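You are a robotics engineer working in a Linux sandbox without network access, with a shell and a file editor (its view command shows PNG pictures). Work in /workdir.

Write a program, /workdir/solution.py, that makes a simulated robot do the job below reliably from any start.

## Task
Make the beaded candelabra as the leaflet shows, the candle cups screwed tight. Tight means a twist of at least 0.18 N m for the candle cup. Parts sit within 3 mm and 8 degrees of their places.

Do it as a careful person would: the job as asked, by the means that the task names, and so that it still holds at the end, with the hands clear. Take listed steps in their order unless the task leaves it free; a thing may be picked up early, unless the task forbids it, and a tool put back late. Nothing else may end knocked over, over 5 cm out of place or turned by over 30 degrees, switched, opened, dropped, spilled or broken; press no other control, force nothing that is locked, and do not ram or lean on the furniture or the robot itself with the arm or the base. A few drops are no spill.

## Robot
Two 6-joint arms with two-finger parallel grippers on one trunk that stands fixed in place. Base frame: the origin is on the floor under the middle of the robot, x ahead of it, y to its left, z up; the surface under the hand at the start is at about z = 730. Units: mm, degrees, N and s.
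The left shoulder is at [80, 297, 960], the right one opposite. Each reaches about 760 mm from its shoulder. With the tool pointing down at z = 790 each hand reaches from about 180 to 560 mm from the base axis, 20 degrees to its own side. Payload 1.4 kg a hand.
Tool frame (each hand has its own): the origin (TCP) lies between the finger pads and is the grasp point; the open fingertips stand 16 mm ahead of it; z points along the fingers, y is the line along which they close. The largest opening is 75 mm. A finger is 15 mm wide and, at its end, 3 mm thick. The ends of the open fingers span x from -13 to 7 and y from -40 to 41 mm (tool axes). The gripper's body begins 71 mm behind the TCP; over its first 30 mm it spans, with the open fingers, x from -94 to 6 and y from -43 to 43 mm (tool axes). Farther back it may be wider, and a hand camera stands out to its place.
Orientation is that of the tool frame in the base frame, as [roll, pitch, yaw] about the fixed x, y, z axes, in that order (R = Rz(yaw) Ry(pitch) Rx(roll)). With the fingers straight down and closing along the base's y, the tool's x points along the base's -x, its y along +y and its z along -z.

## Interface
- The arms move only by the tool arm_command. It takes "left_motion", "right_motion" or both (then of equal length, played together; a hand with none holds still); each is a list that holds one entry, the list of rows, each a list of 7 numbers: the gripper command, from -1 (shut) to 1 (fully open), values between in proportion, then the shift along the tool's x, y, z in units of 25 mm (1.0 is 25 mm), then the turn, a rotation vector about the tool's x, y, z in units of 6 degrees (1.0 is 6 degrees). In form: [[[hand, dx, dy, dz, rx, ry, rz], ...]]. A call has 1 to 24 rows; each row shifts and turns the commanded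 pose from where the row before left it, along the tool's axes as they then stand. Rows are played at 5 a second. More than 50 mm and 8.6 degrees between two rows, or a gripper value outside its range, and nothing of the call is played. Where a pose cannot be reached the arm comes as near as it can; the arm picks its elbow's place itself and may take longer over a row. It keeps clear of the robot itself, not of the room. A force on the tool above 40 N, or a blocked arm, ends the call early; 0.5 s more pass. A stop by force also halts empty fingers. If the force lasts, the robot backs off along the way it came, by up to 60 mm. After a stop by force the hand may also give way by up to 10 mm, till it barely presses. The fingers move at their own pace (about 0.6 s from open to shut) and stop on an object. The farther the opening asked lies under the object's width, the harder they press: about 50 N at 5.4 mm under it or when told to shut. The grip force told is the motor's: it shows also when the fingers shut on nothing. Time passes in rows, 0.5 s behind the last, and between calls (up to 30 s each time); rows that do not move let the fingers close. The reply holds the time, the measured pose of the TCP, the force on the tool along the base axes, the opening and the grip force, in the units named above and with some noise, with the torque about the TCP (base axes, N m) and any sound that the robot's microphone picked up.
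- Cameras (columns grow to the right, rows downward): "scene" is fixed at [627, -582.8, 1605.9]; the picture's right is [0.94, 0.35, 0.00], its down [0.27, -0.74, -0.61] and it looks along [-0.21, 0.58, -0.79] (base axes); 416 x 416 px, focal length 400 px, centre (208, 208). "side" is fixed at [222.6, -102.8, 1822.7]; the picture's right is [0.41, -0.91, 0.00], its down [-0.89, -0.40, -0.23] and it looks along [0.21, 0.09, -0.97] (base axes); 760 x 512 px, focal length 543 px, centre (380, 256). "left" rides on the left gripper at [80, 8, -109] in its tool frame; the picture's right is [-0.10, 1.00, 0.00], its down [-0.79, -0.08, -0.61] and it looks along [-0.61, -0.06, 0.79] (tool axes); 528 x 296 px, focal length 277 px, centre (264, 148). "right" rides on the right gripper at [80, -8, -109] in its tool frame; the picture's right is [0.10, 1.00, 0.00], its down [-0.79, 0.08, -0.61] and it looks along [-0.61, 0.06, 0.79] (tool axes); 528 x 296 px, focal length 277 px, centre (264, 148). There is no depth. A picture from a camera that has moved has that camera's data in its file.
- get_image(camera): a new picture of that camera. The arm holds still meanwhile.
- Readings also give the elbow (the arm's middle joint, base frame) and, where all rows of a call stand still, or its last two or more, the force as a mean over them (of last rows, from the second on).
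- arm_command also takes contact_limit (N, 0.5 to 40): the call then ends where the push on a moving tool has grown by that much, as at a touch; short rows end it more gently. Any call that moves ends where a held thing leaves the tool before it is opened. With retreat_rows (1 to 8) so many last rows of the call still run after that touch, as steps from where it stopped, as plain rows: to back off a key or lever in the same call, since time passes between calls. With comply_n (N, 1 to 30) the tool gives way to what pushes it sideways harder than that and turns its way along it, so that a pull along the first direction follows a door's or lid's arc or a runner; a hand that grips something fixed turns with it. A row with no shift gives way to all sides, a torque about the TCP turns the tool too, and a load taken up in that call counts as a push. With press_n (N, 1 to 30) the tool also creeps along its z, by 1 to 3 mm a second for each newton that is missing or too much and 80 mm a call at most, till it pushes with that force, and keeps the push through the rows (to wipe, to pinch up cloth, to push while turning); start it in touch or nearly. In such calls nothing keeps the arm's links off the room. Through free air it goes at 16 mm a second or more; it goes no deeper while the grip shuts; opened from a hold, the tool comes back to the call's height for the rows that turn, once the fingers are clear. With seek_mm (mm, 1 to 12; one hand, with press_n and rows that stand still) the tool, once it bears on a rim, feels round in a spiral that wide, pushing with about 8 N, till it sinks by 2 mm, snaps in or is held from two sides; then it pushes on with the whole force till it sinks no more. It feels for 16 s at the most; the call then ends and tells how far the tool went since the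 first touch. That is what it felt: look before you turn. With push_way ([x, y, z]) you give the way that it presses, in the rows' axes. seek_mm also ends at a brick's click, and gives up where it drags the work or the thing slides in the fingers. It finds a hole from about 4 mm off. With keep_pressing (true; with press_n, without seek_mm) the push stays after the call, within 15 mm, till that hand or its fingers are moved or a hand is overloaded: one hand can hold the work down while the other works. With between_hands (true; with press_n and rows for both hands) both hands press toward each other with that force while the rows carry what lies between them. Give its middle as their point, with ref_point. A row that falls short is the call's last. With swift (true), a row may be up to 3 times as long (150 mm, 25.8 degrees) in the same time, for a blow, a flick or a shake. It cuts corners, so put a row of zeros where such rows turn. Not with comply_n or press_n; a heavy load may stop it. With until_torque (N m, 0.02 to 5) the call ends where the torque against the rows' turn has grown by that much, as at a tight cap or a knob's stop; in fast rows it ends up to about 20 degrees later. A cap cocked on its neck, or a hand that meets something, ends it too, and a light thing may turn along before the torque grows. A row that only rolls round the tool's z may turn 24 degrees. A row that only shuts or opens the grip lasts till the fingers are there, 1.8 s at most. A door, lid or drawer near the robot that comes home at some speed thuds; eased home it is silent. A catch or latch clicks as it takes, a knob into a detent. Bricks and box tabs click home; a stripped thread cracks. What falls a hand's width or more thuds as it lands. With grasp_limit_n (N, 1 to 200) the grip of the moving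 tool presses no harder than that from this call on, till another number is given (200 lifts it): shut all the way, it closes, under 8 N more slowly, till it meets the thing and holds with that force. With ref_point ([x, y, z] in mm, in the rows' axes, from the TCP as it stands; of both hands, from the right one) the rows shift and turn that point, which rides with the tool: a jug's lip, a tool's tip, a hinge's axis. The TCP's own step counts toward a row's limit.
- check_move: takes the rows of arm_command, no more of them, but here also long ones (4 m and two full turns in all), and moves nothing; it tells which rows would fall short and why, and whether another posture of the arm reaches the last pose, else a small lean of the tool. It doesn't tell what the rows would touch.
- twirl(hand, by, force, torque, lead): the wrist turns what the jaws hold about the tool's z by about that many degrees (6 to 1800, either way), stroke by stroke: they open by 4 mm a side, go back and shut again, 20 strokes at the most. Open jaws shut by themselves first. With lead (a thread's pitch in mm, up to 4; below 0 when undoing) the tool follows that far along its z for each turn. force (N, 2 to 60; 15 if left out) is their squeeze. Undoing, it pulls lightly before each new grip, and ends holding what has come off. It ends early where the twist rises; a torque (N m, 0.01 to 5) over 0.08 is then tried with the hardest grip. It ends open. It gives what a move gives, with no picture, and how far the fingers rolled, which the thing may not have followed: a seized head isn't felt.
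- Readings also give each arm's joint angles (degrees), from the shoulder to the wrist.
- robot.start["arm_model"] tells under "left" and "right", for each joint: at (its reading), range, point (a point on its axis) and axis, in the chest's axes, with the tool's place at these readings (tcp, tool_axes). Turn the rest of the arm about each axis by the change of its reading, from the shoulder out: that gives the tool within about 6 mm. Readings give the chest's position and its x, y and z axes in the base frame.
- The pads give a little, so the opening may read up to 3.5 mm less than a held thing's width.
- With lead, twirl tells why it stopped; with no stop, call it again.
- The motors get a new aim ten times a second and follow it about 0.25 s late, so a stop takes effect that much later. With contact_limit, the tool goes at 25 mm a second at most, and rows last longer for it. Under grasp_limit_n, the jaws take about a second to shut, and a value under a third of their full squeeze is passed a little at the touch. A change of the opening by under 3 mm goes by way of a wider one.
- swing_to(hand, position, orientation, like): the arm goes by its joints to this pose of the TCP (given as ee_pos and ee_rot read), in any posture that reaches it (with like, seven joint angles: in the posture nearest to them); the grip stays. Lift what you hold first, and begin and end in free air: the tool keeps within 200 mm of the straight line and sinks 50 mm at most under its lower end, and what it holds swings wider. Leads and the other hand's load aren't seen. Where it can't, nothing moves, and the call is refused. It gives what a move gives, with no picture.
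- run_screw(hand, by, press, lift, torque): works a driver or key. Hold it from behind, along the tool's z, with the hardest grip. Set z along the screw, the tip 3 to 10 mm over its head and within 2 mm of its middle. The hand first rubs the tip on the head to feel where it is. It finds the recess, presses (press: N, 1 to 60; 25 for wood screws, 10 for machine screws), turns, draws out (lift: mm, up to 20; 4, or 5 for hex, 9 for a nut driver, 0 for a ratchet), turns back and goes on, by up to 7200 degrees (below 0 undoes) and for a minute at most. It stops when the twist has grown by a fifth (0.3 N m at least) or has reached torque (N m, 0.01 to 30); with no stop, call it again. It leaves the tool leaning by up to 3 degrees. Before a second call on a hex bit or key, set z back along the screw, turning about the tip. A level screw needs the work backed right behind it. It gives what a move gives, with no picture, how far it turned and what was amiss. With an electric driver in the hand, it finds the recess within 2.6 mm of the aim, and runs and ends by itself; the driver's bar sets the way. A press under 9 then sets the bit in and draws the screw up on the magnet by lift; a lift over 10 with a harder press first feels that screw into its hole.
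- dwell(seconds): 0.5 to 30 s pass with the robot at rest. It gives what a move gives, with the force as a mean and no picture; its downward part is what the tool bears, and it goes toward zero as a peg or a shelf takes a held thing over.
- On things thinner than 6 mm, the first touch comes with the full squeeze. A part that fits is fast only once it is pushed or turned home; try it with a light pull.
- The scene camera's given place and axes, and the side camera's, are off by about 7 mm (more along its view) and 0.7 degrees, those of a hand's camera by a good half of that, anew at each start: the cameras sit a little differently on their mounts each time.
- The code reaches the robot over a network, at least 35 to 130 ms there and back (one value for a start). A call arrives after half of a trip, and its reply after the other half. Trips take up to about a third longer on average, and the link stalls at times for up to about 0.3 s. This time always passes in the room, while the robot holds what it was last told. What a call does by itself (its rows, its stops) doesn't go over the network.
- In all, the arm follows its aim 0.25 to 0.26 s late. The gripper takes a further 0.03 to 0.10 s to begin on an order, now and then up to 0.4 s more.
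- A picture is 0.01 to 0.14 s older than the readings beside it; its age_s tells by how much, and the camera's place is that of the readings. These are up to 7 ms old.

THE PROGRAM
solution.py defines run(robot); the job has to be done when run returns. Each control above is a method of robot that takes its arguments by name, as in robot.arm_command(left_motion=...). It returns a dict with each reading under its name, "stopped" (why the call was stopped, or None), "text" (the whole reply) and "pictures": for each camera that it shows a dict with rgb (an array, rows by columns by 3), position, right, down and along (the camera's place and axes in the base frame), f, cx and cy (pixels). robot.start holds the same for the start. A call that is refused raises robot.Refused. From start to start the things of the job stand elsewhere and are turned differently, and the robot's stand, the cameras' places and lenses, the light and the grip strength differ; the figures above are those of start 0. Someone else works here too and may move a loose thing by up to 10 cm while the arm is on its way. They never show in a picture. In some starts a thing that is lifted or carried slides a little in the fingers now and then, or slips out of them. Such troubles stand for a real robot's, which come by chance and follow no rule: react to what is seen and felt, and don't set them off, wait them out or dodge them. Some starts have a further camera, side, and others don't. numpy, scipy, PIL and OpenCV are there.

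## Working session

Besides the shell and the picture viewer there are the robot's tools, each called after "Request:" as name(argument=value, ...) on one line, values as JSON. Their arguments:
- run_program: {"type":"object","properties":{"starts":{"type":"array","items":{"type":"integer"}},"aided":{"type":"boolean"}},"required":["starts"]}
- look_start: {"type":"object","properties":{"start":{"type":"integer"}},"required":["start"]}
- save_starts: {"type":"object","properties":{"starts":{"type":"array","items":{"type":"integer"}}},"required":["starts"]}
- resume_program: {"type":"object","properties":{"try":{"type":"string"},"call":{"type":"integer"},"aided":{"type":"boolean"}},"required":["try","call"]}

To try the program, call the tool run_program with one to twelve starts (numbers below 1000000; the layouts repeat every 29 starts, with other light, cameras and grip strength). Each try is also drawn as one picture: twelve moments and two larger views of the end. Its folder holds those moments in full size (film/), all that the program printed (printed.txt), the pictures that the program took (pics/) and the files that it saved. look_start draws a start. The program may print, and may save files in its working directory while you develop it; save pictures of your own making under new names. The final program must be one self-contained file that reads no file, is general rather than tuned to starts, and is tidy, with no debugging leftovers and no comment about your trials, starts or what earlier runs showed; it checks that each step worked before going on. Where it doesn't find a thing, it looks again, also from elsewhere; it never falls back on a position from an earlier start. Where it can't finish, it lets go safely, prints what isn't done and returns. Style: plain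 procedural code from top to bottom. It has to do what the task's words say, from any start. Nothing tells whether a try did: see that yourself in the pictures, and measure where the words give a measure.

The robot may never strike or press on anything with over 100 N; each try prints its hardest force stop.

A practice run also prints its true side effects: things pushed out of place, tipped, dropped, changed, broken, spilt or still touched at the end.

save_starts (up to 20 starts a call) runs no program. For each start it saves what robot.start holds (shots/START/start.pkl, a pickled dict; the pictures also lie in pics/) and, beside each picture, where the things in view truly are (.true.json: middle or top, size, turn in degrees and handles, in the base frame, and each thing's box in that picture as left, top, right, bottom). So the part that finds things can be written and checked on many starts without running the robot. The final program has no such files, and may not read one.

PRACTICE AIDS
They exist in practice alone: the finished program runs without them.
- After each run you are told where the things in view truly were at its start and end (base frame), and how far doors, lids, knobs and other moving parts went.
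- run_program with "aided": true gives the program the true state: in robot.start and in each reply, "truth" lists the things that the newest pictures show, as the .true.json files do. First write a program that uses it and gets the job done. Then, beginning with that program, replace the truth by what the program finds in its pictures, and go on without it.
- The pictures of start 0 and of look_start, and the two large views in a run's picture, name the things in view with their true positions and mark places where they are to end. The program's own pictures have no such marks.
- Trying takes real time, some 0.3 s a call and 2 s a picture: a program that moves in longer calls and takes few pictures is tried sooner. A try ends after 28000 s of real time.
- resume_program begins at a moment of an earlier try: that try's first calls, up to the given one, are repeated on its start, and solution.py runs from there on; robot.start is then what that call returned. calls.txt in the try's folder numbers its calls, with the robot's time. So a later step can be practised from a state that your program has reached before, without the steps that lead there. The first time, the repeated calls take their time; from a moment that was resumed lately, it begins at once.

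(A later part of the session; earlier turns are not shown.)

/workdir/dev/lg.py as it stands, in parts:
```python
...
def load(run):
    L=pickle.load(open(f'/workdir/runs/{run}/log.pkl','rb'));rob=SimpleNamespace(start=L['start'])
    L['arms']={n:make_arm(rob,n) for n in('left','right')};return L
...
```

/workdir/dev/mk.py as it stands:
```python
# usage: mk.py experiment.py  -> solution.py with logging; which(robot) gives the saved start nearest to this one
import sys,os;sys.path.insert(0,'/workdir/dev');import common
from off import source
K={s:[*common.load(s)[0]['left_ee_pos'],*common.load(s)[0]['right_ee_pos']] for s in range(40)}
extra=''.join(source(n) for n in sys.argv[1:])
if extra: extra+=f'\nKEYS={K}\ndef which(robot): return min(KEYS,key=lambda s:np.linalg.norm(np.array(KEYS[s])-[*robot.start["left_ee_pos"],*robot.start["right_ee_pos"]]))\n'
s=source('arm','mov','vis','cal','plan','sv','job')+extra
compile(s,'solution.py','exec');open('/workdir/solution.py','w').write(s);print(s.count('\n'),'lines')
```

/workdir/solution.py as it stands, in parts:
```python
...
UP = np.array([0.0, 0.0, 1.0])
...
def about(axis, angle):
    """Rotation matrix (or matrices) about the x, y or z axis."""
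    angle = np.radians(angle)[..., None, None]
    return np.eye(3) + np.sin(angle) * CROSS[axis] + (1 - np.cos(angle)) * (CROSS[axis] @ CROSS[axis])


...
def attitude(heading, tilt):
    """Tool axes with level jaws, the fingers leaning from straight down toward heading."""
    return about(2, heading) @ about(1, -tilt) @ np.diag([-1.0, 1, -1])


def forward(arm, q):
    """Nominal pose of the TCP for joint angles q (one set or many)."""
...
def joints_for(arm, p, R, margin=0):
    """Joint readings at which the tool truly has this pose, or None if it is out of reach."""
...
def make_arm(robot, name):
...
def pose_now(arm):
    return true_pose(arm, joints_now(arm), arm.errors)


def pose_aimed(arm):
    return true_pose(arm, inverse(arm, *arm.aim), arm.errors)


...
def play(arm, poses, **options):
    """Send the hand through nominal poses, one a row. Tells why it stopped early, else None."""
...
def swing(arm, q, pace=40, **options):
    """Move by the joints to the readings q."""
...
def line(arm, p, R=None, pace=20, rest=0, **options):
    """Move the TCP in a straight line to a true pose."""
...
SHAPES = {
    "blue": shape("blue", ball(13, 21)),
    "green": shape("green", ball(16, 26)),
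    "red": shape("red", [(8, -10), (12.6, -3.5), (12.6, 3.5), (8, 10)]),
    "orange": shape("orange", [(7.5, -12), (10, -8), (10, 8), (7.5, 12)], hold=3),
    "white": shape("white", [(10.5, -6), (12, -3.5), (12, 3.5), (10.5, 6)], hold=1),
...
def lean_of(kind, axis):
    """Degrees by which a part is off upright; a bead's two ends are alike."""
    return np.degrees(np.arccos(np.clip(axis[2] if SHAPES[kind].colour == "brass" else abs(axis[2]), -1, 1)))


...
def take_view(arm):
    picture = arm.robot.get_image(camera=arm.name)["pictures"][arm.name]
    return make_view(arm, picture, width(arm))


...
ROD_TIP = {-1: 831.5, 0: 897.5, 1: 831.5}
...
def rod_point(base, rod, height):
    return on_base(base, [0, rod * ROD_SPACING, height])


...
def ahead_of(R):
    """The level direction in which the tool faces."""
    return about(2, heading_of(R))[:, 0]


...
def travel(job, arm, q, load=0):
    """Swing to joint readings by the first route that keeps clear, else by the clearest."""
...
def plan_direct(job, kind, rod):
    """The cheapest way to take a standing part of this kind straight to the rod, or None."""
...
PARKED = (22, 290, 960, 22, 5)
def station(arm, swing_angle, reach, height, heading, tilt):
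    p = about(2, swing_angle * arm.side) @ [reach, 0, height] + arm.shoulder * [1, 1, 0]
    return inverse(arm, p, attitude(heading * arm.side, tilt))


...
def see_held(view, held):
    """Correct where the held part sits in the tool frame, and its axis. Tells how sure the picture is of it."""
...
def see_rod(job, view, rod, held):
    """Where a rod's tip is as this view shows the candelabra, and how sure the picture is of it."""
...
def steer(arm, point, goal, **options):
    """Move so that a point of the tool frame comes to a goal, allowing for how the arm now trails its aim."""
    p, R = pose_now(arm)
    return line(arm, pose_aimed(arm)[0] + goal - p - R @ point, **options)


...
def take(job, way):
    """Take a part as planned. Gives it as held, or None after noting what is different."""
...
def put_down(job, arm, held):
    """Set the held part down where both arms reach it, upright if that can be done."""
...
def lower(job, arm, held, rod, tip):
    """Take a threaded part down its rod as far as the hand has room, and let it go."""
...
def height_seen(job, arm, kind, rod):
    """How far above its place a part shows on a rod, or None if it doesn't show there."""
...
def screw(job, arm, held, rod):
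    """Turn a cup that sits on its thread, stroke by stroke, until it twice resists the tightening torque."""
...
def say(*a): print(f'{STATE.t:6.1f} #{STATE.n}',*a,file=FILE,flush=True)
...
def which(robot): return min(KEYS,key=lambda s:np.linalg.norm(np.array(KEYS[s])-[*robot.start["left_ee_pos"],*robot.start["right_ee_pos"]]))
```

View /workdir/pics/a.png

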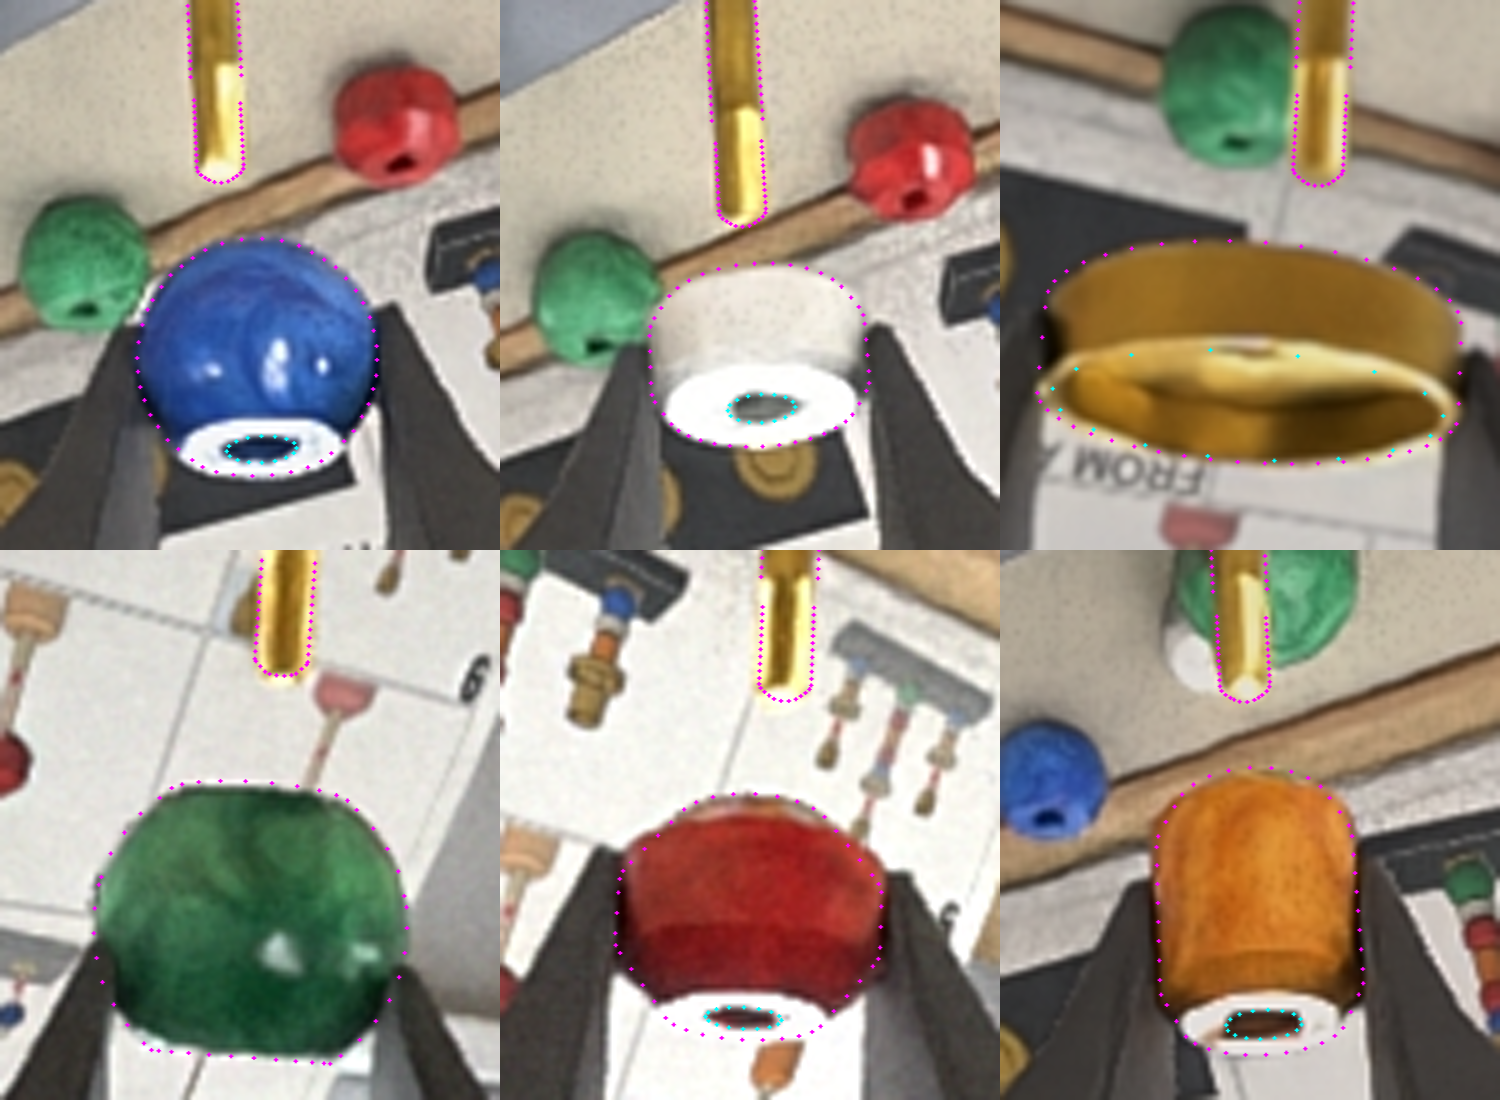

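```bash
cd /workdir; cat >> dev/mk.py <<'EOF'
if extra:
    import pickle,glob,numpy as np
    C={}
    for f in glob.glob('/workdir/runs/*/cal.pkl'):
        E,base,P,leaf=pickle.load(open(f,'rb'));r=lambda x:np.round(x,2).tolist()
        C[int(f.split('start')[1].split('/')[0])]=(r(E),r(base),[(k,r(c)) for k,c in P],r(leaf))
    open('/workdir/solution.py','a').write(f'''CACHE={C}
def cached(robot):
    E,base,P,leaf=CACHE[which(robot)]
    job=SimpleNamespace(arms=[make_arm(robot,n) for n in("left","right")],busy=None,held=None,stacks={{r:[] for r in ROD_TIP}},base=np.array(base),leaflet=np.array(leaf),
        parts=[SimpleNamespace(kind=k,centre=np.array(c),axis=UP,failures=0) for k,c in P])
    for a,e in zip(job.arms,E): a.errors=np.array(e);swing(a,station(a,*PARKED))
    STATE.job=job;return job
''')
EOF
cat > dev/x2.py <<'EOF'
def rel(arm,foot,tip,heading):
    p,R=pose_now(arm);return (p+R@foot-tip)@about(2,heading)
def trial(job,arm,held,rod,heading,mode):
    form,R=SHAPES[held.kind],attitude(heading,held.tilt);H=about(2,heading)
    view=take_view(arm)
    if see_held(view,held)<0.3 or lean_of(held.kind,R@held.axis)>12: return None
    tip,sure=see_rod(job,view,rod,held)
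    foot=held.centre-form.half*held.axis
    paths={'pull':[(3,0,3),(3,0,-2),(1,0,-2.5),(-1,0,-3),(-3,0,-3.5),(-5,0,-4)],
           'push':[(-4,0,3),(-4,0,-2),(-2,0,-2.5),(0,0,-3),(2,0,-3.5),(4,0,-4)],
           'down':[(-1,0,3),(-1,0,-1),(-1,0,-3),(-1,0,-5)],
           'wig':[(0,0,3)]+[(-1+4*np.sin(k*np.pi/3),1.5*np.sin(k*np.pi/4.5),-0.4*k-1) for k in range(13)]}
    path=np.array(paths[mode],float)
    for h in(4,0): steer(arm,foot,tip+H@path[0]+h*UP)
    origin=pose_aimed(arm)[0]-H@path[0];T=[rel(arm,foot,tip,heading)];F=[]
    poses=[forward(arm,joints_for(arm,origin+H@x,R)) for x in path[1:]]
    for chunk in([poses] if mode=='wig' else [[x] for x in poses]):
        halt=play(arm,chunk,contact_limit=20);T.append(rel(arm,foot,tip,heading));F.append(arm.reply[arm.name+'_wrist_force'][2])
        if halt or T[-1][2]<-2.2: break
    line(arm,origin+H@[T[-1][0]-1,0,-11],pace=3,contact_limit=10);T.append(rel(arm,foot,tip,heading))
    ok=T[-1][2]<(-3.5 if held.kind=='cup' else -5.5)
    say(f'TRIAL {held.kind} t{held.tilt} rod {rod} {mode} {ok}',*T,'Fz',np.array(F))
    return ok,tip,foot
def experiment(robot):
    job=cached(robot);i=[1,3,5,6,11,15,16,18,21,27,31,36].index(which(robot))
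    rods=np.roll([1,0,-1],i);kinds=[('blue','dish'),('white','green'),('red','dish'),('orange','white')][i%4]+('cup',)
    for kind,rod in zip(kinds,map(int,rods)):
        held=None
        for _ in range(3):
            way=plan_direct(job,kind,rod)
            held=way and take(job,way)
            if held or not way: break
        if not held: continue
        arm,heading=way.arm,way.onto.heading;R=attitude(heading,held.tilt)
        p=rod_point(job.base,rod,ROD_TIP[rod])+(SHAPES[kind].half+12)*UP-R@held.centre
        travel(job,arm,joints_for(arm,p+12*UP-25*ahead_of(R),R),load=24);line(arm,p,R,pace=10)
        modes=list(np.roll(['pull','push','down','wig'],i))*3;r=None
        for n,mode in enumerate(modes):
            r=trial(job,arm,held,rod,heading,mode)
            if r is None or (n>=7 and r[0]): break
            line(arm,pose_aimed(arm)[0]+(12-rel(arm,r[2],r[1],heading)[2])*UP,pace=6)
        if not(r and r[0]): put_down(job,arm,held);continue
        if kind=='cup': screw(job,arm,held,rod)
        else: lower(job,arm,held,rod,r[1])
        height_seen(job,arm,kind,rod);job.stacks[rod].append(kind)
EOF
python3 dev/mk.py dbg x2
```

```text
1531 lines
```

Request:
run_program(starts=[1,3,5,6,11,15,16,18,21,27,31,36], aided=true)

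```text
start 1: the program ran to its end; ended at 248 s after 244 calls; force stops 0; side effects: none; picture: runs/011_start1/film.png
truly, at the start (base frame, mm): blue round bead middle [382.0, 180.0, 743.0], turned -56.0 degrees; white disc bead middle [555.0, -276.0, 745.0], turned 34.0 degrees; orange barrel bead middle [369.0, -24.0, 742.0], turned 57.0 degrees; drip dish middle [499.0, 299.0, 735.0], turned 110.0 degrees; green large round bead middle [645.0, -96.0, 752.0], turned -10.0 degrees; white disc bead middle [578.0, 161.0, 745.0], turned 178.0 degrees; red lantern bead middle [359.0, -126.0, 740.0], turned 45.0 degrees; orange barrel bead middle [412.0, 54.0, 751.0], turned 31.0 degrees; red lantern bead middle [646.0, -10.0, 749.0], turned -72.0 degrees; blue round bead middle [457.0, -47.0, 749.0], turned -16.0 degrees; drip dish middle [666.0, 277.0, 735.0], turned 106.0 degrees; blue round bead middle [453.0, -259.0, 749.0], turned -12.0 degrees; white disc bead middle [348.0, 70.0, 736.0], turned 14.0 degrees; orange barrel bead middle [574.0, -416.0, 742.0], turned 100.0 degrees; drip dish middle [537.0, -206.0, 744.0], turned 90.0 degrees; candle cup middle [444.0, -160.0, 757.0], turned -178.0 degrees
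truly, at the end (base frame, mm): blue round bead middle [382.0, 180.0, 743.0], turned -56.0 degrees; white disc bead middle [555.0, -276.0, 745.0], turned 34.0 degrees; orange barrel bead middle [369.0, -24.0, 742.0], turned 57.0 degrees; drip dish middle [524.0, -56.0, 766.0], turned 70.0 degrees; green large round bead middle [645.0, -96.0, 752.0], turned -10.0 degrees; white disc bead middle [578.0, 161.0, 745.0], turned 178.0 degrees; red lantern bead middle [359.0, -126.0, 740.0], turned 45.0 degrees; orange barrel bead middle [413.0, 54.0, 751.0], turned 31.0 degrees; red lantern bead middle [646.0, -10.0, 749.0], turned -72.0 degrees; blue round bead middle [528.0, 22.0, 771.0], turned -7.0 degrees; drip dish middle [666.0, 277.0, 735.0], turned 106.0 degrees; blue round bead middle [453.0, -259.0, 749.0], turned -12.0 degrees; white disc bead middle [348.0, 70.0, 736.0], turned 14.0 degrees; orange barrel bead middle [574.0, -416.0, 742.0], turned 100.0 degrees; drip dish middle [537.0, -206.0, 744.0], turned 90.0 degrees; candle cup middle [444.0, -160.0, 757.0], turned -178.0 degrees
end 248.3 {-1: ['cup'], 0: ['dish'], 1: ['blue']}

start 3: the program ran to its end; ended at 179 s after 163 calls; force stops 0; side effects: none; picture: runs/011_start3/film.png
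truly, at the start (base frame, mm): blue round bead middle [466.0, 219.0, 749.0], turned 87.0 degrees; white disc bead middle [702.0, -277.0, 736.0], turned 51.0 degrees; orange barrel bead middle [624.0, -8.0, 751.0], turned -90.0 degrees; drip dish middle [568.0, 409.0, 735.0], turned -41.0 degrees; green large round bead middle [436.0, -136.0, 752.0], turned -133.0 degrees; white disc bead middle [637.0, 99.0, 745.0], turned 104.0 degrees; red lantern bead middle [449.0, -30.0, 749.0], turned 20.0 degrees; orange barrel bead middle [414.0, 56.0, 751.0], turned 95.0 degrees; red lantern bead middle [612.0, -313.0, 740.0], turned -1.0 degrees; blue round bead middle [336.0, 73.0, 740.0], turned -50.0 degrees; drip dish middle [633.0, 163.0, 744.0], turned -79.0 degrees; blue round bead middle [344.0, 6.0, 740.0], turned -133.0 degrees; white disc bead middle [440.0, 136.0, 745.0], turned -146.0 degrees; orange barrel bead middle [794.0, -199.0, 742.0], turned 18.0 degrees; drip dish middle [516.0, -325.0, 735.0], turned 159.0 degrees; candle cup middle [359.0, -134.0, 748.0], turned -45.0 degrees
truly, at the end (base frame, mm): blue round bead middle [466.0, 219.0, 749.0], turned 87.0 degrees; white disc bead middle [309.0, -53.0, 736.0], turned 90.0 degrees; orange barrel bead middle [624.0, -8.0, 751.0], turned -89.0 degrees; drip dish middle [568.0, 409.0, 735.0], turned -41.0 degrees; green large round bead middle [451.0, -104.0, 752.0], turned -129.0 degrees; white disc bead middle [637.0, 99.0, 745.0], turned 104.0 degrees; red lantern bead middle [449.0, -30.0, 749.0], turned 20.0 degrees; orange barrel bead middle [414.0, 55.0, 751.0], turned 96.0 degrees; red lantern bead middle [612.0, -313.0, 740.0], turned -1.0 degrees; blue round bead middle [336.0, 73.0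, 740.0], turned -50.0 degrees; drip dish middle [633.0, 163.0, 744.0], turned -79.0 degrees; blue round bead middle [344.0, 6.0, 740.0], turned -133.0 degrees; white disc bead middle [440.0, 136.0, 745.0], turned -146.0 degrees; orange barrel bead middle [794.0, -199.0, 742.0], turned 18.0 degrees; drip dish middle [516.0, -325.0, 735.0], turned 159.0 degrees; candle cup middle [359.0, -134.0, 748.0], turned -45.0 degrees
end 178.8 {-1: [], 0: ['cup'], 1: []}

start 5: the program ran to its end; ended at 280 s after 286 calls; force stops 0; side effects: none; picture: runs/011_start5/film.png
truly, at the start (base frame, mm): blue round bead middle [421.0, 57.0, 749.0], turned 91.0 degrees; white disc bead middle [598.0, -134.0, 745.0], turned 105.0 degrees; orange barrel bead middle [460.0, -159.0, 751.0], turned 133.0 degrees; drip dish middle [346.0, 25.0, 735.0], turned 131.0 degrees; green large round bead middle [597.0, -299.0, 752.0], turned -104.0 degrees; white disc bead middle [743.0, 210.0, 736.0], turned -138.0 degrees; red lantern bead middle [455.0, -337.0, 749.0], turned -113.0 degrees; orange barrel bead middle [373.0, 191.0, 740.0], turned -81.0 degrees; red lantern bead middle [447.0, -96.0, 749.0], turned -103.0 degrees; blue round bead middle [487.0, 133.0, 749.0], turned 31.0 degrees; drip dish middle [635.0, 126.0, 744.0], turned -6.0 degrees; blue round bead middle [638.0, -187.0, 749.0], turned -64.0 degrees; white disc bead middle [438.0, 138.0, 745.0], turned 107.0 degrees; orange barrel bead middle [514.0, -209.0, 751.0], turned 54.0 degrees; drip dish middle [640.0, -404.0, 735.0], turned 35.0 degrees; candle cup middle [397.0, -414.0, 748.0], turned 67.0 degrees
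truly, at the end (base frame, mm): blue round bead middle [421.0, 57.0, 749.0], turned 91.0 degrees; white disc bead middle [598.0, -134.0, 745.0], turned 105.0 degrees; orange barrel bead middle [460.0, -159.0, 751.0], turned 133.0 degrees; drip dish middle [346.0, 25.0, 735.0], turned 131.0 degrees; green large round bead middle [597.0, -299.0, 752.0], turned -104.0 degrees; white disc bead middle [743.0, 210.0, 736.0], turned -138.0 degrees; red lantern bead middle [455.0, -337.0, 749.0], turned -112.0 degrees; orange barrel bead middle [373.0, 191.0, 740.0], turned -81.0 degrees; red lantern bead middle [533.0, -47.0, 771.0], turned -101.0 degrees; blue round bead middle [487.0, 133.0, 749.0], turned 31.0 degrees; drip dish middle [635.0, 126.0, 744.0], turned -6.0 degrees; blue round bead middle [638.0, -187.0, 749.0], turned -64.0 degrees; white disc bead middle [438.0, 138.0, 745.0], turned 107.0 degrees; orange barrel bead middle [514.0, -209.0, 751.0], turned 54.0 degrees; drip dish middle [528.0, -125.0, 766.0], turned 60.0 degrees; candle cup middle [397.0, -414.0, 748.0], turned 67.0 degrees
end 280.1 {-1: ['dish'], 0: ['red'], 1: []}

start 6: the program ran to its end; ended at 414 s after 314 calls; force stops 0; side effects: none; picture: runs/011_start6/film.png
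truly, at the start (base frame, mm): blue round bead middle [350.0, 43.0, 740.0], turned -76.0 degrees; white disc bead middle [557.0, -321.0, 736.0], turned 122.0 degrees; orange barrel bead middle [532.0, 313.0, 751.0], turned 134.0 degrees; drip dish middle [544.0, 414.0, 735.0], turned -173.0 degrees; green large round bead middle [380.0, -298.0, 743.0], turned -139.0 degrees; white disc bead middle [636.0, 44.0, 745.0], turned -90.0 degrees; red lantern bead middle [440.0, 38.0, 749.0], turned 178.0 degrees; orange barrel bead middle [698.0, 381.0, 742.0], turned 69.0 degrees; red lantern bead middle [382.0, -162.0, 742.0], turned 55.0 degrees; blue round bead middle [460.0, 393.0, 740.0], turned 67.0 degrees; drip dish middle [754.0, 298.0, 735.0], turned 44.0 degrees; blue round bead middle [730.0, -281.0, 740.0], turned -73.0 degrees; white disc bead middle [344.0, 239.0, 736.0], turned 75.0 degrees; orange barrel bead middle [414.0, -75.0, 751.0], turned -90.0 degrees; drip dish middle [476.0, -120.0, 744.0], turned 34.0 degrees; candle cup middle [649.0, -35.0, 757.0], turned 5.0 degrees
truly, at the end (base frame, mm): blue round bead middle [350.0, 43.0, 740.0], turned -76.0 degrees; white disc bead middle [557.0, -321.0, 736.0], turned 122.0 degrees; orange barrel bead middle [533.0, 313.0, 751.0], turned 134.0 degrees; drip dish middle [544.0, 414.0, 735.0], turned -173.0 degrees; green large round bead middle [380.0, -298.0, 743.0], turned -139.0 degrees; white disc bead middle [637.0, 44.0, 745.0], turned -90.0 degrees; red lantern bead middle [441.0, 38.0, 749.0], turned 178.0 degrees; orange barrel bead middle [531.0, 126.0, 773.0], turned 40.0 degrees; red lantern bead middle [382.0, -162.0, 742.0], turned 55.0 degrees; blue round bead middle [460.0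, 393.0, 740.0], turned 67.0 degrees; drip dish middle [754.0, 298.0, 735.0], turned 44.0 degrees; blue round bead middle [730.0, -281.0, 740.0], turned -73.0 degrees; white disc bead middle [528.0, 48.0, 767.0], turned 74.0 degrees; orange barrel bead middle [415.0, -75.0, 751.0], turned -90.0 degrees; drip dish middle [476.0, -120.0, 744.0], turned 34.0 degrees; candle cup middle [526.0, -30.0, 839.0], turned -55.0 degrees
end 413.3 {-1: ['cup'], 0: ['white'], 1: ['orange']}

start 11: the program ran to its end; ended at 282 s after 285 calls; force stops 0; side effects: none; picture: runs/011_start11/film.png
truly, at the start (base frame, mm): blue round bead middle [353.0, 161.0, 740.0], turned -83.0 degrees; white disc bead middle [536.0, -164.0, 745.0], turned 55.0 degrees; orange barrel bead middle [420.0, 168.0, 751.0], turned 126.0 degrees; drip dish middle [740.0, 293.0, 735.0], turned 171.0 degrees; green large round bead middle [337.0, -25.0, 743.0], turned -81.0 degrees; white disc bead middle [425.0, 404.0, 736.0], turned 116.0 degrees; red lantern bead middle [443.0, -227.0, 749.0], turned -159.0 degrees; orange barrel bead middle [629.0, 270.0, 751.0], turned 38.0 degrees; red lantern bead middle [295.0, -93.0, 740.0], turned 5.0 degrees; blue round bead middle [551.0, 255.0, 749.0], turned 103.0 degrees; drip dish middle [426.0, 243.0, 744.0], turned 49.0 degrees; blue round bead middle [387.0, -297.0, 740.0], turned -65.0 degrees; white disc bead middle [446.0, -99.0, 745.0], turned 12.0 degrees; orange barrel bead middle [502.0, -214.0, 751.0], turned 12.0 degrees; drip dish middle [637.0, -329.0, 735.0], turned 134.0 degrees; candle cup middle [608.0, -133.0, 757.0], turned -173.0 degrees
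truly, at the end (base frame, mm): blue round bead middle [353.0, 161.0, 740.0], turned -83.0 degrees; white disc bead middle [537.0, -164.0, 745.0], turned 55.0 degrees; orange barrel bead middle [421.0, 168.0, 751.0], turned 126.0 degrees; drip dish middle [740.0, 293.0, 735.0], turned 171.0 degrees; green large round bead middle [337.0, -25.0, 743.0], turned -81.0 degrees; white disc bead middle [425.0, 404.0, 736.0], turned 116.0 degrees; red lantern bead middle [444.0, -227.0, 749.0], turned -159.0 degrees; orange barrel bead middle [630.0, 270.0, 751.0], turned 38.0 degrees; red lantern bead middle [295.0, -93.0, 740.0], turned 5.0 degrees; blue round bead middle [552.0, 255.0, 749.0], turned 103.0 degrees; drip dish middle [526.0, 122.0, 766.0], turned 37.0 degrees; blue round bead middle [526.0, -35.0, 771.0], turned -38.0 degrees; white disc bead middle [447.0, -99.0, 745.0], turned 12.0 degrees; orange barrel bead middle [503.0, -214.0, 751.0], turned 12.0 degrees; drip dish middle [637.0, -329.0, 735.0], turned 134.0 degrees; candle cup middle [581.0, 51.0, 759.0], turned -31.0 degrees
end 282.0 {-1: ['blue'], 0: [], 1: ['dish']}

start 15: the program ran to its end; ended at 194 s after 177 calls; force stops 0; side effects: none; picture: runs/011_start15/film.png
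truly, at the start (base frame, mm): blue round bead middle [444.0, 359.0, 749.0], turned -116.0 degrees; white disc bead middle [344.0, -204.0, 736.0], turned 167.0 degrees; orange barrel bead middle [615.0, 44.0, 751.0], turned -66.0 degrees; drip dish middle [595.0, 450.0, 735.0], turned 69.0 degrees; green large round bead middle [589.0, -221.0, 746.0], turned 80.0 degrees; white disc bead middle [328.0, 272.0, 736.0], turned -97.0 degrees; red lantern bead middle [428.0, -173.0, 749.0], turned -90.0 degrees; orange barrel bead middle [608.0, 340.0, 751.0], turned -2.0 degrees; red lantern bead middle [333.0, -130.0, 740.0], turned 31.0 degrees; blue round bead middle [362.0, 184.0, 740.0], turned 148.0 degrees; drip dish middle [463.0, 452.0, 735.0], turned 87.0 degrees; blue round bead middle [611.0, -104.0, 749.0], turned 62.0 degrees; white disc bead middle [440.0, 227.0, 745.0], turned -9.0 degrees; orange barrel bead middle [620.0, -11.0, 751.0], turned -58.0 degrees; drip dish middle [435.0, -86.0, 744.0], turned -40.0 degrees; candle cup middle [726.0, -152.0, 748.0], turned 88.0 degrees
truly, at the end (base frame, mm): blue round bead middle [444.0, 359.0, 749.0], turned -117.0 degrees; white disc bead middle [539.0, 109.0, 767.0], turned -159.0 degrees; orange barrel bead middle [615.0, 44.0, 751.0], turned -66.0 degrees; drip dish middle [595.0, 450.0, 735.0], turned 69.0 degrees; green large round bead middle [590.0, -221.0, 745.0], turned 79.0 degrees; white disc bead middle [328.0, 272.0, 736.0], turned -97.0 degrees; red lantern bead middle [428.0, -173.0, 749.0], turned -90.0 degrees; orange barrel bead middle [608.0, 340.0, 751.0], turned -2.0 degrees; red lantern bead middle [333.0, -130.0, 740.0], turned 31.0 degrees; blue round bead middle [362.0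, 184.0, 740.0], turned 148.0 degrees; drip dish middle [463.0, 452.0, 735.0], turned 87.0 degrees; blue round bead middle [611.0, -104.0, 749.0], turned 62.0 degrees; white disc bead middle [440.0, 227.0, 745.0], turned -9.0 degrees; orange barrel bead middle [620.0, -11.0, 751.0], turned -58.0 degrees; drip dish middle [435.0, -86.0, 744.0], turned -41.0 degrees; candle cup middle [726.0, -152.0, 748.0], turned 88.0 degrees
end 193.5 {-1: [], 0: ['white'], 1: ['cup']}

start 16: the program ran to its end; ended at 396 s after 324 calls; force stops 0; side effects: none; picture: runs/011_start16/film.png
truly, at the start (base frame, mm): blue round bead middle [643.0, 34.0, 749.0], turned -160.0 degrees; white disc bead middle [738.0, -247.0, 736.0], turned 17.0 degrees; orange barrel bead middle [765.0, 302.0, 742.0], turned -117.0 degrees; drip dish middle [634.0, 171.0, 744.0], turned 156.0 degrees; green large round bead middle [503.0, -299.0, 743.0], turned -48.0 degrees; white disc bead middle [438.0, 245.0, 745.0], turned 74.0 degrees; red lantern bead middle [353.0, 119.0, 740.0], turned 35.0 degrees; orange barrel bead middle [574.0, 270.0, 751.0], turned -93.0 degrees; red lantern bead middle [459.0, 157.0, 749.0], turned -168.0 degrees; blue round bead middle [706.0, 336.0, 740.0], turned 124.0 degrees; drip dish middle [331.0, -40.0, 735.0], turned -97.0 degrees; blue round bead middle [626.0, -153.0, 749.0], turned -66.0 degrees; white disc bead middle [574.0, 383.0, 736.0], turned 133.0 degrees; orange barrel bead middle [383.0, -304.0, 742.0], turned 112.0 degrees; drip dish middle [432.0, -137.0, 744.0], turned -27.0 degrees; candle cup middle [576.0, -298.0, 748.0], turned -132.0 degrees
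truly, at the end (base frame, mm): blue round bead middle [644.0, 34.0, 749.0], turned -160.0 degrees; white disc bead middle [738.0, -247.0, 736.0], turned 17.0 degrees; orange barrel bead middle [765.0, 302.0, 742.0], turned -117.0 degrees; drip dish middle [635.0, 171.0, 744.0], turned 156.0 degrees; green large round bead middle [503.0, -299.0, 743.0], turned -48.0 degrees; white disc bead middle [439.0, 245.0, 745.0], turned 74.0 degrees; red lantern bead middle [353.0, 119.0, 740.0], turned 35.0 degrees; orange barrel bead middle [575.0, 270.0, 751.0], turned -93.0 degrees; red lantern bead middle [465.0, -10.0, 749.0], turned -180.0 degrees; blue round bead middle [706.0, 336.0, 740.0], turned 124.0 degrees; drip dish middle [529.0, 45.0, 766.0], turned -75.0 degrees; blue round bead middle [627.0, -153.0, 749.0], turned -66.0 degrees; white disc bead middle [574.0, 383.0, 736.0], turned 133.0 degrees; orange barrel bead middle [383.0, -304.0, 742.0], turned 112.0 degrees; drip dish middle [433.0, -137.0, 744.0], turned -27.0 degrees; candle cup middle [527.0, -33.0, 839.0], turned -130.0 degrees
end 396.0 {-1: ['cup'], 0: ['dish'], 1: []}

start 18: the program ran to its end; ended at 393 s after 330 calls; force stops 0; side effects: none; picture: runs/011_start18/film.png
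truly, at the start (base frame, mm): blue round bead middle [431.0, -47.0, 749.0], turned -81.0 degrees; white disc bead middle [321.0, -62.0, 736.0], turned 157.0 degrees; orange barrel bead middle [476.0, 366.0, 742.0], turned -73.0 degrees; drip dish middle [567.0, 281.0, 744.0], turned -107.0 degrees; green large round bead middle [452.0, -172.0, 752.0], turned 100.0 degrees; white disc bead middle [416.0, 302.0, 745.0], turned -73.0 degrees; red lantern bead middle [519.0, -225.0, 749.0], turned 24.0 degrees; orange barrel bead middle [561.0, 372.0, 740.0], turned 177.0 degrees; red lantern bead middle [629.0, 119.0, 749.0], turned -15.0 degrees; blue round bead middle [379.0, 43.0, 740.0], turned 127.0 degrees; drip dish middle [342.0, 119.0, 735.0], turned -62.0 degrees; blue round bead middle [593.0, -101.0, 749.0], turned 4.0 degrees; white disc bead middle [442.0, 171.0, 745.0], turned 30.0 degrees; orange barrel bead middle [568.0, -324.0, 742.0], turned 164.0 degrees; drip dish middle [624.0, -34.0, 744.0], turned -104.0 degrees; candle cup middle [444.0, -228.0, 757.0], turned 34.0 degrees
truly, at the end (base frame, mm): blue round bead middle [432.0, -47.0, 749.0], turned -81.0 degrees; white disc bead middle [321.0, -62.0, 736.0], turned 157.0 degrees; orange barrel bead middle [476.0, 366.0, 742.0], turned -73.0 degrees; drip dish middle [568.0, 281.0, 744.0], turned -107.0 degrees; green large round bead middle [453.0, -172.0, 752.0], turned 100.0 degrees; white disc bead middle [537.0, 124.0, 767.0], turned -100.0 degrees; red lantern bead middle [520.0, -225.0, 749.0], turned 24.0 degrees; orange barrel bead middle [561.0, 372.0, 740.0], turned 177.0 degrees; red lantern bead middle [630.0, 119.0, 749.0], turned -15.0 degrees; blue round bead middle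 [379.0, 43.0, 740.0], turned 127.0 degrees; drip dish middle [342.0, 119.0, 735.0], turned -62.0 degrees; blue round bead middle [594.0, -101.0, 749.0], turned 4.0 degrees; white disc bead middle [443.0, 171.0, 745.0], turned 30.0 degrees; orange barrel bead middle [518.0, -31.0, 773.0], turned -170.0 degrees; drip dish middle [625.0, -34.0, 744.0], turned -105.0 degrees; candle cup middle [445.0, -228.0, 757.0], turned 34.0 degrees
end 393.1 {-1: ['orange'], 0: ['cup'], 1: ['white']}

start 21: the program ran to its end; ended at 250 s after 250 calls; force stops 0; side effects: none; picture: runs/011_start21/film.png
truly, at the start (base frame, mm): blue round bead middle [687.0, -32.0, 749.0], turned 102.0 degrees; white disc bead middle [488.0, -359.0, 736.0], turned 170.0 degrees; orange barrel bead middle [580.0, 170.0, 751.0], turned 1.0 degrees; drip dish middle [474.0, 236.0, 744.0], turned 126.0 degrees; green large round bead middle [691.0, -322.0, 743.0], turned -154.0 degrees; white disc bead middle [668.0, 24.0, 745.0], turned -31.0 degrees; red lantern bead middle [397.0, -13.0, 740.0], turned 165.0 degrees; orange barrel bead middle [421.0, 327.0, 742.0], turned -119.0 degrees; red lantern bead middle [352.0, -172.0, 740.0], turned 35.0 degrees; blue round bead middle [474.0, 163.0, 749.0], turned 52.0 degrees; drip dish middle [677.0, 367.0, 735.0], turned 151.0 degrees; blue round bead middle [548.0, -364.0, 740.0], turned 13.0 degrees; white disc bead middle [498.0, 337.0, 736.0], turned -159.0 degrees; orange barrel bead middle [534.0, -273.0, 751.0], turned 91.0 degrees; drip dish middle [546.0, -225.0, 744.0], turned -4.0 degrees; candle cup middle [484.0, -138.0, 757.0], turned 111.0 degrees
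truly, at the end (base frame, mm): blue round bead middle [687.0, -32.0, 749.0], turned 102.0 degrees; white disc bead middle [488.0, -359.0, 736.0], turned 170.0 degrees; orange barrel bead middle [580.0, 170.0, 751.0], turned 1.0 degrees; drip dish middle [474.0, 236.0, 744.0], turned 126.0 degrees; green large round bead middle [691.0, -322.0, 743.0], turned -154.0 degrees; white disc bead middle [668.0, 24.0, 745.0], turned -31.0 degrees; red lantern bead middle [397.0, -13.0, 740.0], turned 165.0 degrees; orange barrel bead middle [421.0, 327.0, 742.0], turned -119.0 degrees; red lantern bead middle [352.0, -172.0, 740.0], turned 35.0 degrees; blue round bead middle [582.0, 6.0, 771.0], turned 41.0 degrees; drip dish middle [677.0, 367.0, 735.0], turned 151.0 degrees; blue round bead middle [548.0, -364.0, 740.0], turned 13.0 degrees; white disc bead middle [498.0, 337.0, 736.0], turned -159.0 degrees; orange barrel bead middle [534.0, -273.0, 751.0], turned 91.0 degrees; drip dish middle [581.0, -71.0, 766.0], turned -26.0 degrees; candle cup middle [484.0, -138.0, 757.0], turned 111.0 degrees
end 250.4 {-1: ['dish'], 0: ['blue'], 1: ['cup']}

start 27: the program ran to its end; ended at 284 s after 279 calls; force stops 0; side effects: none; picture: runs/011_start27/film.png
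truly, at the start (base frame, mm): blue round bead middle [471.0, 234.0, 749.0], turned -50.0 degrees; white disc bead middle [631.0, -223.0, 745.0], turned -142.0 degrees; orange barrel bead middle [336.0, 153.0, 742.0], turned -172.0 degrees; drip dish middle [510.0, 342.0, 735.0], turned -39.0 degrees; green large round bead middle [357.0, -174.0, 743.0], turned 51.0 degrees; white disc bead middle [642.0, 38.0, 745.0], turned -42.0 degrees; red lantern bead middle [604.0, -102.0, 749.0], turned 11.0 degrees; orange barrel bead middle [414.0, 225.0, 751.0], turned 47.0 degrees; red lantern bead middle [698.0, -323.0, 740.0], turned 127.0 degrees; blue round bead middle [707.0, 257.0, 740.0], turned -142.0 degrees; drip dish middle [548.0, 204.0, 744.0], turned -105.0 degrees; blue round bead middle [428.0, -283.0, 749.0], turned 77.0 degrees; white disc bead middle [427.0, -178.0, 745.0], turned 142.0 degrees; orange barrel bead middle [419.0, -368.0, 742.0], turned 23.0 degrees; drip dish middle [335.0, -70.0, 735.0], turned 110.0 degrees; candle cup middle [596.0, -286.0, 757.0], turned 97.0 degrees
truly, at the end (base frame, mm): blue round bead middle [471.0, 234.0, 749.0], turned -49.0 degrees; white disc bead middle [631.0, -223.0, 745.0], turned -142.0 degrees; orange barrel bead middle [336.0, 153.0, 742.0], turned -172.0 degrees; drip dish middle [510.0, 342.0, 735.0], turned -39.0 degrees; green large round bead middle [527.0, -5.0, 774.0], turned 75.0 degrees; white disc bead middle [529.0, 72.0, 767.0], turned -67.0 degrees; red lantern bead middle [604.0, -102.0, 749.0], turned 12.0 degrees; orange barrel bead middle [414.0, 225.0, 751.0], turned 47.0 degrees; red lantern bead middle [698.0, -323.0, 740.0], turned 127.0 degrees; blue round bead middle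 [707.0, 257.0, 740.0], turned -142.0 degrees; drip dish middle [548.0, 204.0, 744.0], turned -105.0 degrees; blue round bead middle [429.0, -283.0, 749.0], turned 77.0 degrees; white disc bead middle [427.0, -178.0, 745.0], turned 142.0 degrees; orange barrel bead middle [419.0, -368.0, 742.0], turned 23.0 degrees; drip dish middle [335.0, -70.0, 735.0], turned 110.0 degrees; candle cup middle [525.0, -83.0, 843.0], turned 6.0 degrees
end 283.5 {-1: ['cup'], 0: ['green'], 1: ['white']}

start 31: the program ran to its end; ended at 226 s after 233 calls; force stops 0; side effects: none; picture: runs/011_start31/film.png
truly, at the start (base frame, mm): blue round bead middle [593.0, 95.0, 749.0], turned 103.0 degrees; white disc bead middle [321.0, -224.0, 736.0], turned 176.0 degrees; orange barrel bead middle [373.0, 123.0, 742.0], turned -62.0 degrees; drip dish middle [436.0, 103.0, 744.0], turned -90.0 degrees; green large round bead middle [632.0, -301.0, 752.0], turned -77.0 degrees; white disc bead middle [474.0, 311.0, 736.0], turned -112.0 degrees; red lantern bead middle [546.0, -207.0, 749.0], turned -7.0 degrees; orange barrel bead middle [632.0, -48.0, 751.0], turned -105.0 degrees; red lantern bead middle [443.0, -198.0, 749.0], turned -9.0 degrees; blue round bead middle [542.0, 212.0, 749.0], turned 8.0 degrees; drip dish middle [358.0, 37.0, 735.0], turned 112.0 degrees; blue round bead middle [436.0, -390.0, 740.0], turned -11.0 degrees; white disc bead middle [452.0, 202.0, 745.0], turned -177.0 degrees; orange barrel bead middle [360.0, -94.0, 742.0], turned -48.0 degrees; drip dish middle [437.0, -123.0, 744.0], turned 127.0 degrees; candle cup middle [274.0, -139.0, 748.0], turned -155.0 degrees
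truly, at the end (base frame, mm): blue round bead middle [593.0, 95.0, 749.0], turned 103.0 degrees; white disc bead middle [321.0, -224.0, 736.0], turned 176.0 degrees; orange barrel bead middle [373.0, 123.0, 742.0], turned -62.0 degrees; drip dish middle [525.0, 20.0, 766.0], turned -94.0 degrees; green large round bead middle [632.0, -301.0, 752.0], turned -77.0 degrees; white disc bead middle [474.0, 311.0, 736.0], turned -112.0 degrees; red lantern bead middle [322.0, 5.0, 740.0], turned 32.0 degrees; orange barrel bead middle [632.0, -48.0, 751.0], turned -105.0 degrees; red lantern bead middle [443.0, -198.0, 749.0], turned -9.0 degrees; blue round bead middle [542.0, 212.0, 749.0], turned 8.0 degrees; drip dish middle [358.0, 37.0, 735.0], turned 112.0 degrees; blue round bead middle [436.0, -390.0, 740.0], turned -11.0 degrees; white disc bead middle [452.0, 202.0, 745.0], turned -177.0 degrees; orange barrel bead middle [360.0, -94.0, 742.0], turned -48.0 degrees; drip dish middle [437.0, -123.0, 744.0], turned 127.0 degrees; candle cup middle [274.0, -139.0, 748.0], turned -155.0 degrees
end 226.3 {-1: [], 0: [], 1: ['dish']}

start 36: the program ran to its end; ended at 92 s after 90 calls; force stops 0; side effects: candle bead01 is still touched; picture: runs/011_start36/film.png
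truly, at the start (base frame, mm): blue round bead middle [627.0, -107.0, 749.0], turned 91.0 degrees; white disc bead middle [308.0, -232.0, 736.0], turned 68.0 degrees; orange barrel bead middle [413.0, -37.0, 751.0], turned -117.0 degrees; drip dish middle [631.0, 93.0, 744.0], turned 112.0 degrees; green large round bead middle [553.0, -375.0, 743.0], turned -146.0 degrees; white disc bead middle [624.0, 320.0, 736.0], turned -136.0 degrees; red lantern bead middle [628.0, -426.0, 740.0], turned 83.0 degrees; orange barrel bead middle [618.0, 194.0, 751.0], turned -174.0 degrees; red lantern bead middle [460.0, -170.0, 749.0], turned -176.0 degrees; blue round bead middle [486.0, 314.0, 740.0], turned -176.0 degrees; drip dish middle [338.0, -21.0, 735.0], turned -18.0 degrees; blue round bead middle [461.0, -94.0, 749.0], turned 12.0 degrees; white disc bead middle [427.0, 169.0, 745.0], turned 10.0 degrees; orange barrel bead middle [429.0, -332.0, 751.0], turned 31.0 degrees; drip dish middle [355.0, -98.0, 735.0], turned 80.0 degrees; candle cup middle [508.0, -427.0, 748.0], turned -110.0 degrees
truly, at the end (base frame, mm): blue round bead middle [627.0, -107.0, 749.0], turned 91.0 degrees; white disc bead middle [528.0, -132.0, 844.0], turned 91.0 degrees; orange barrel bead middle [413.0, -37.0, 751.0], turned -117.0 degrees; drip dish middle [631.0, 93.0, 744.0], turned 112.0 degrees; green large round bead middle [553.0, -375.0, 743.0], turned -146.0 degrees; white disc bead middle [624.0, 320.0, 736.0], turned -136.0 degrees; red lantern bead middle [628.0, -426.0, 740.0], turned 83.0 degrees; orange barrel bead middle [530.0, -55.0, 773.0], turned 159.0 degrees; red lantern bead middle [460.0, -170.0, 749.0], turned -176.0 degrees; blue round bead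 middle [486.0, 314.0, 740.0], turned -176.0 degrees; drip dish middle [338.0, -21.0, 735.0], turned -18.0 degrees; blue round bead middle [461.0, -94.0, 749.0], turned 12.0 degrees; white disc bead middle [427.0, 169.0, 745.0], turned 10.0 degrees; orange barrel bead middle [429.0, -332.0, 751.0], turned 31.0 degrees; drip dish middle [355.0, -98.0, 735.0], turned 80.0 degrees; candle cup middle [508.0, -427.0, 748.0], turned -110.0 degrees
    axis = tuple(normalize_axis_index(ax, ndim, argname) for ax in axis)
                 ~~~~~~~~~~~~~~~~~~~~^^^^^^^^^^^^^^^^^^^
numpy.exceptions.AxisError: source: axis -1 is out of bounds for array of dimension 0

end 92.3 {-1: [], 0: ['orange'], 1: []}
```

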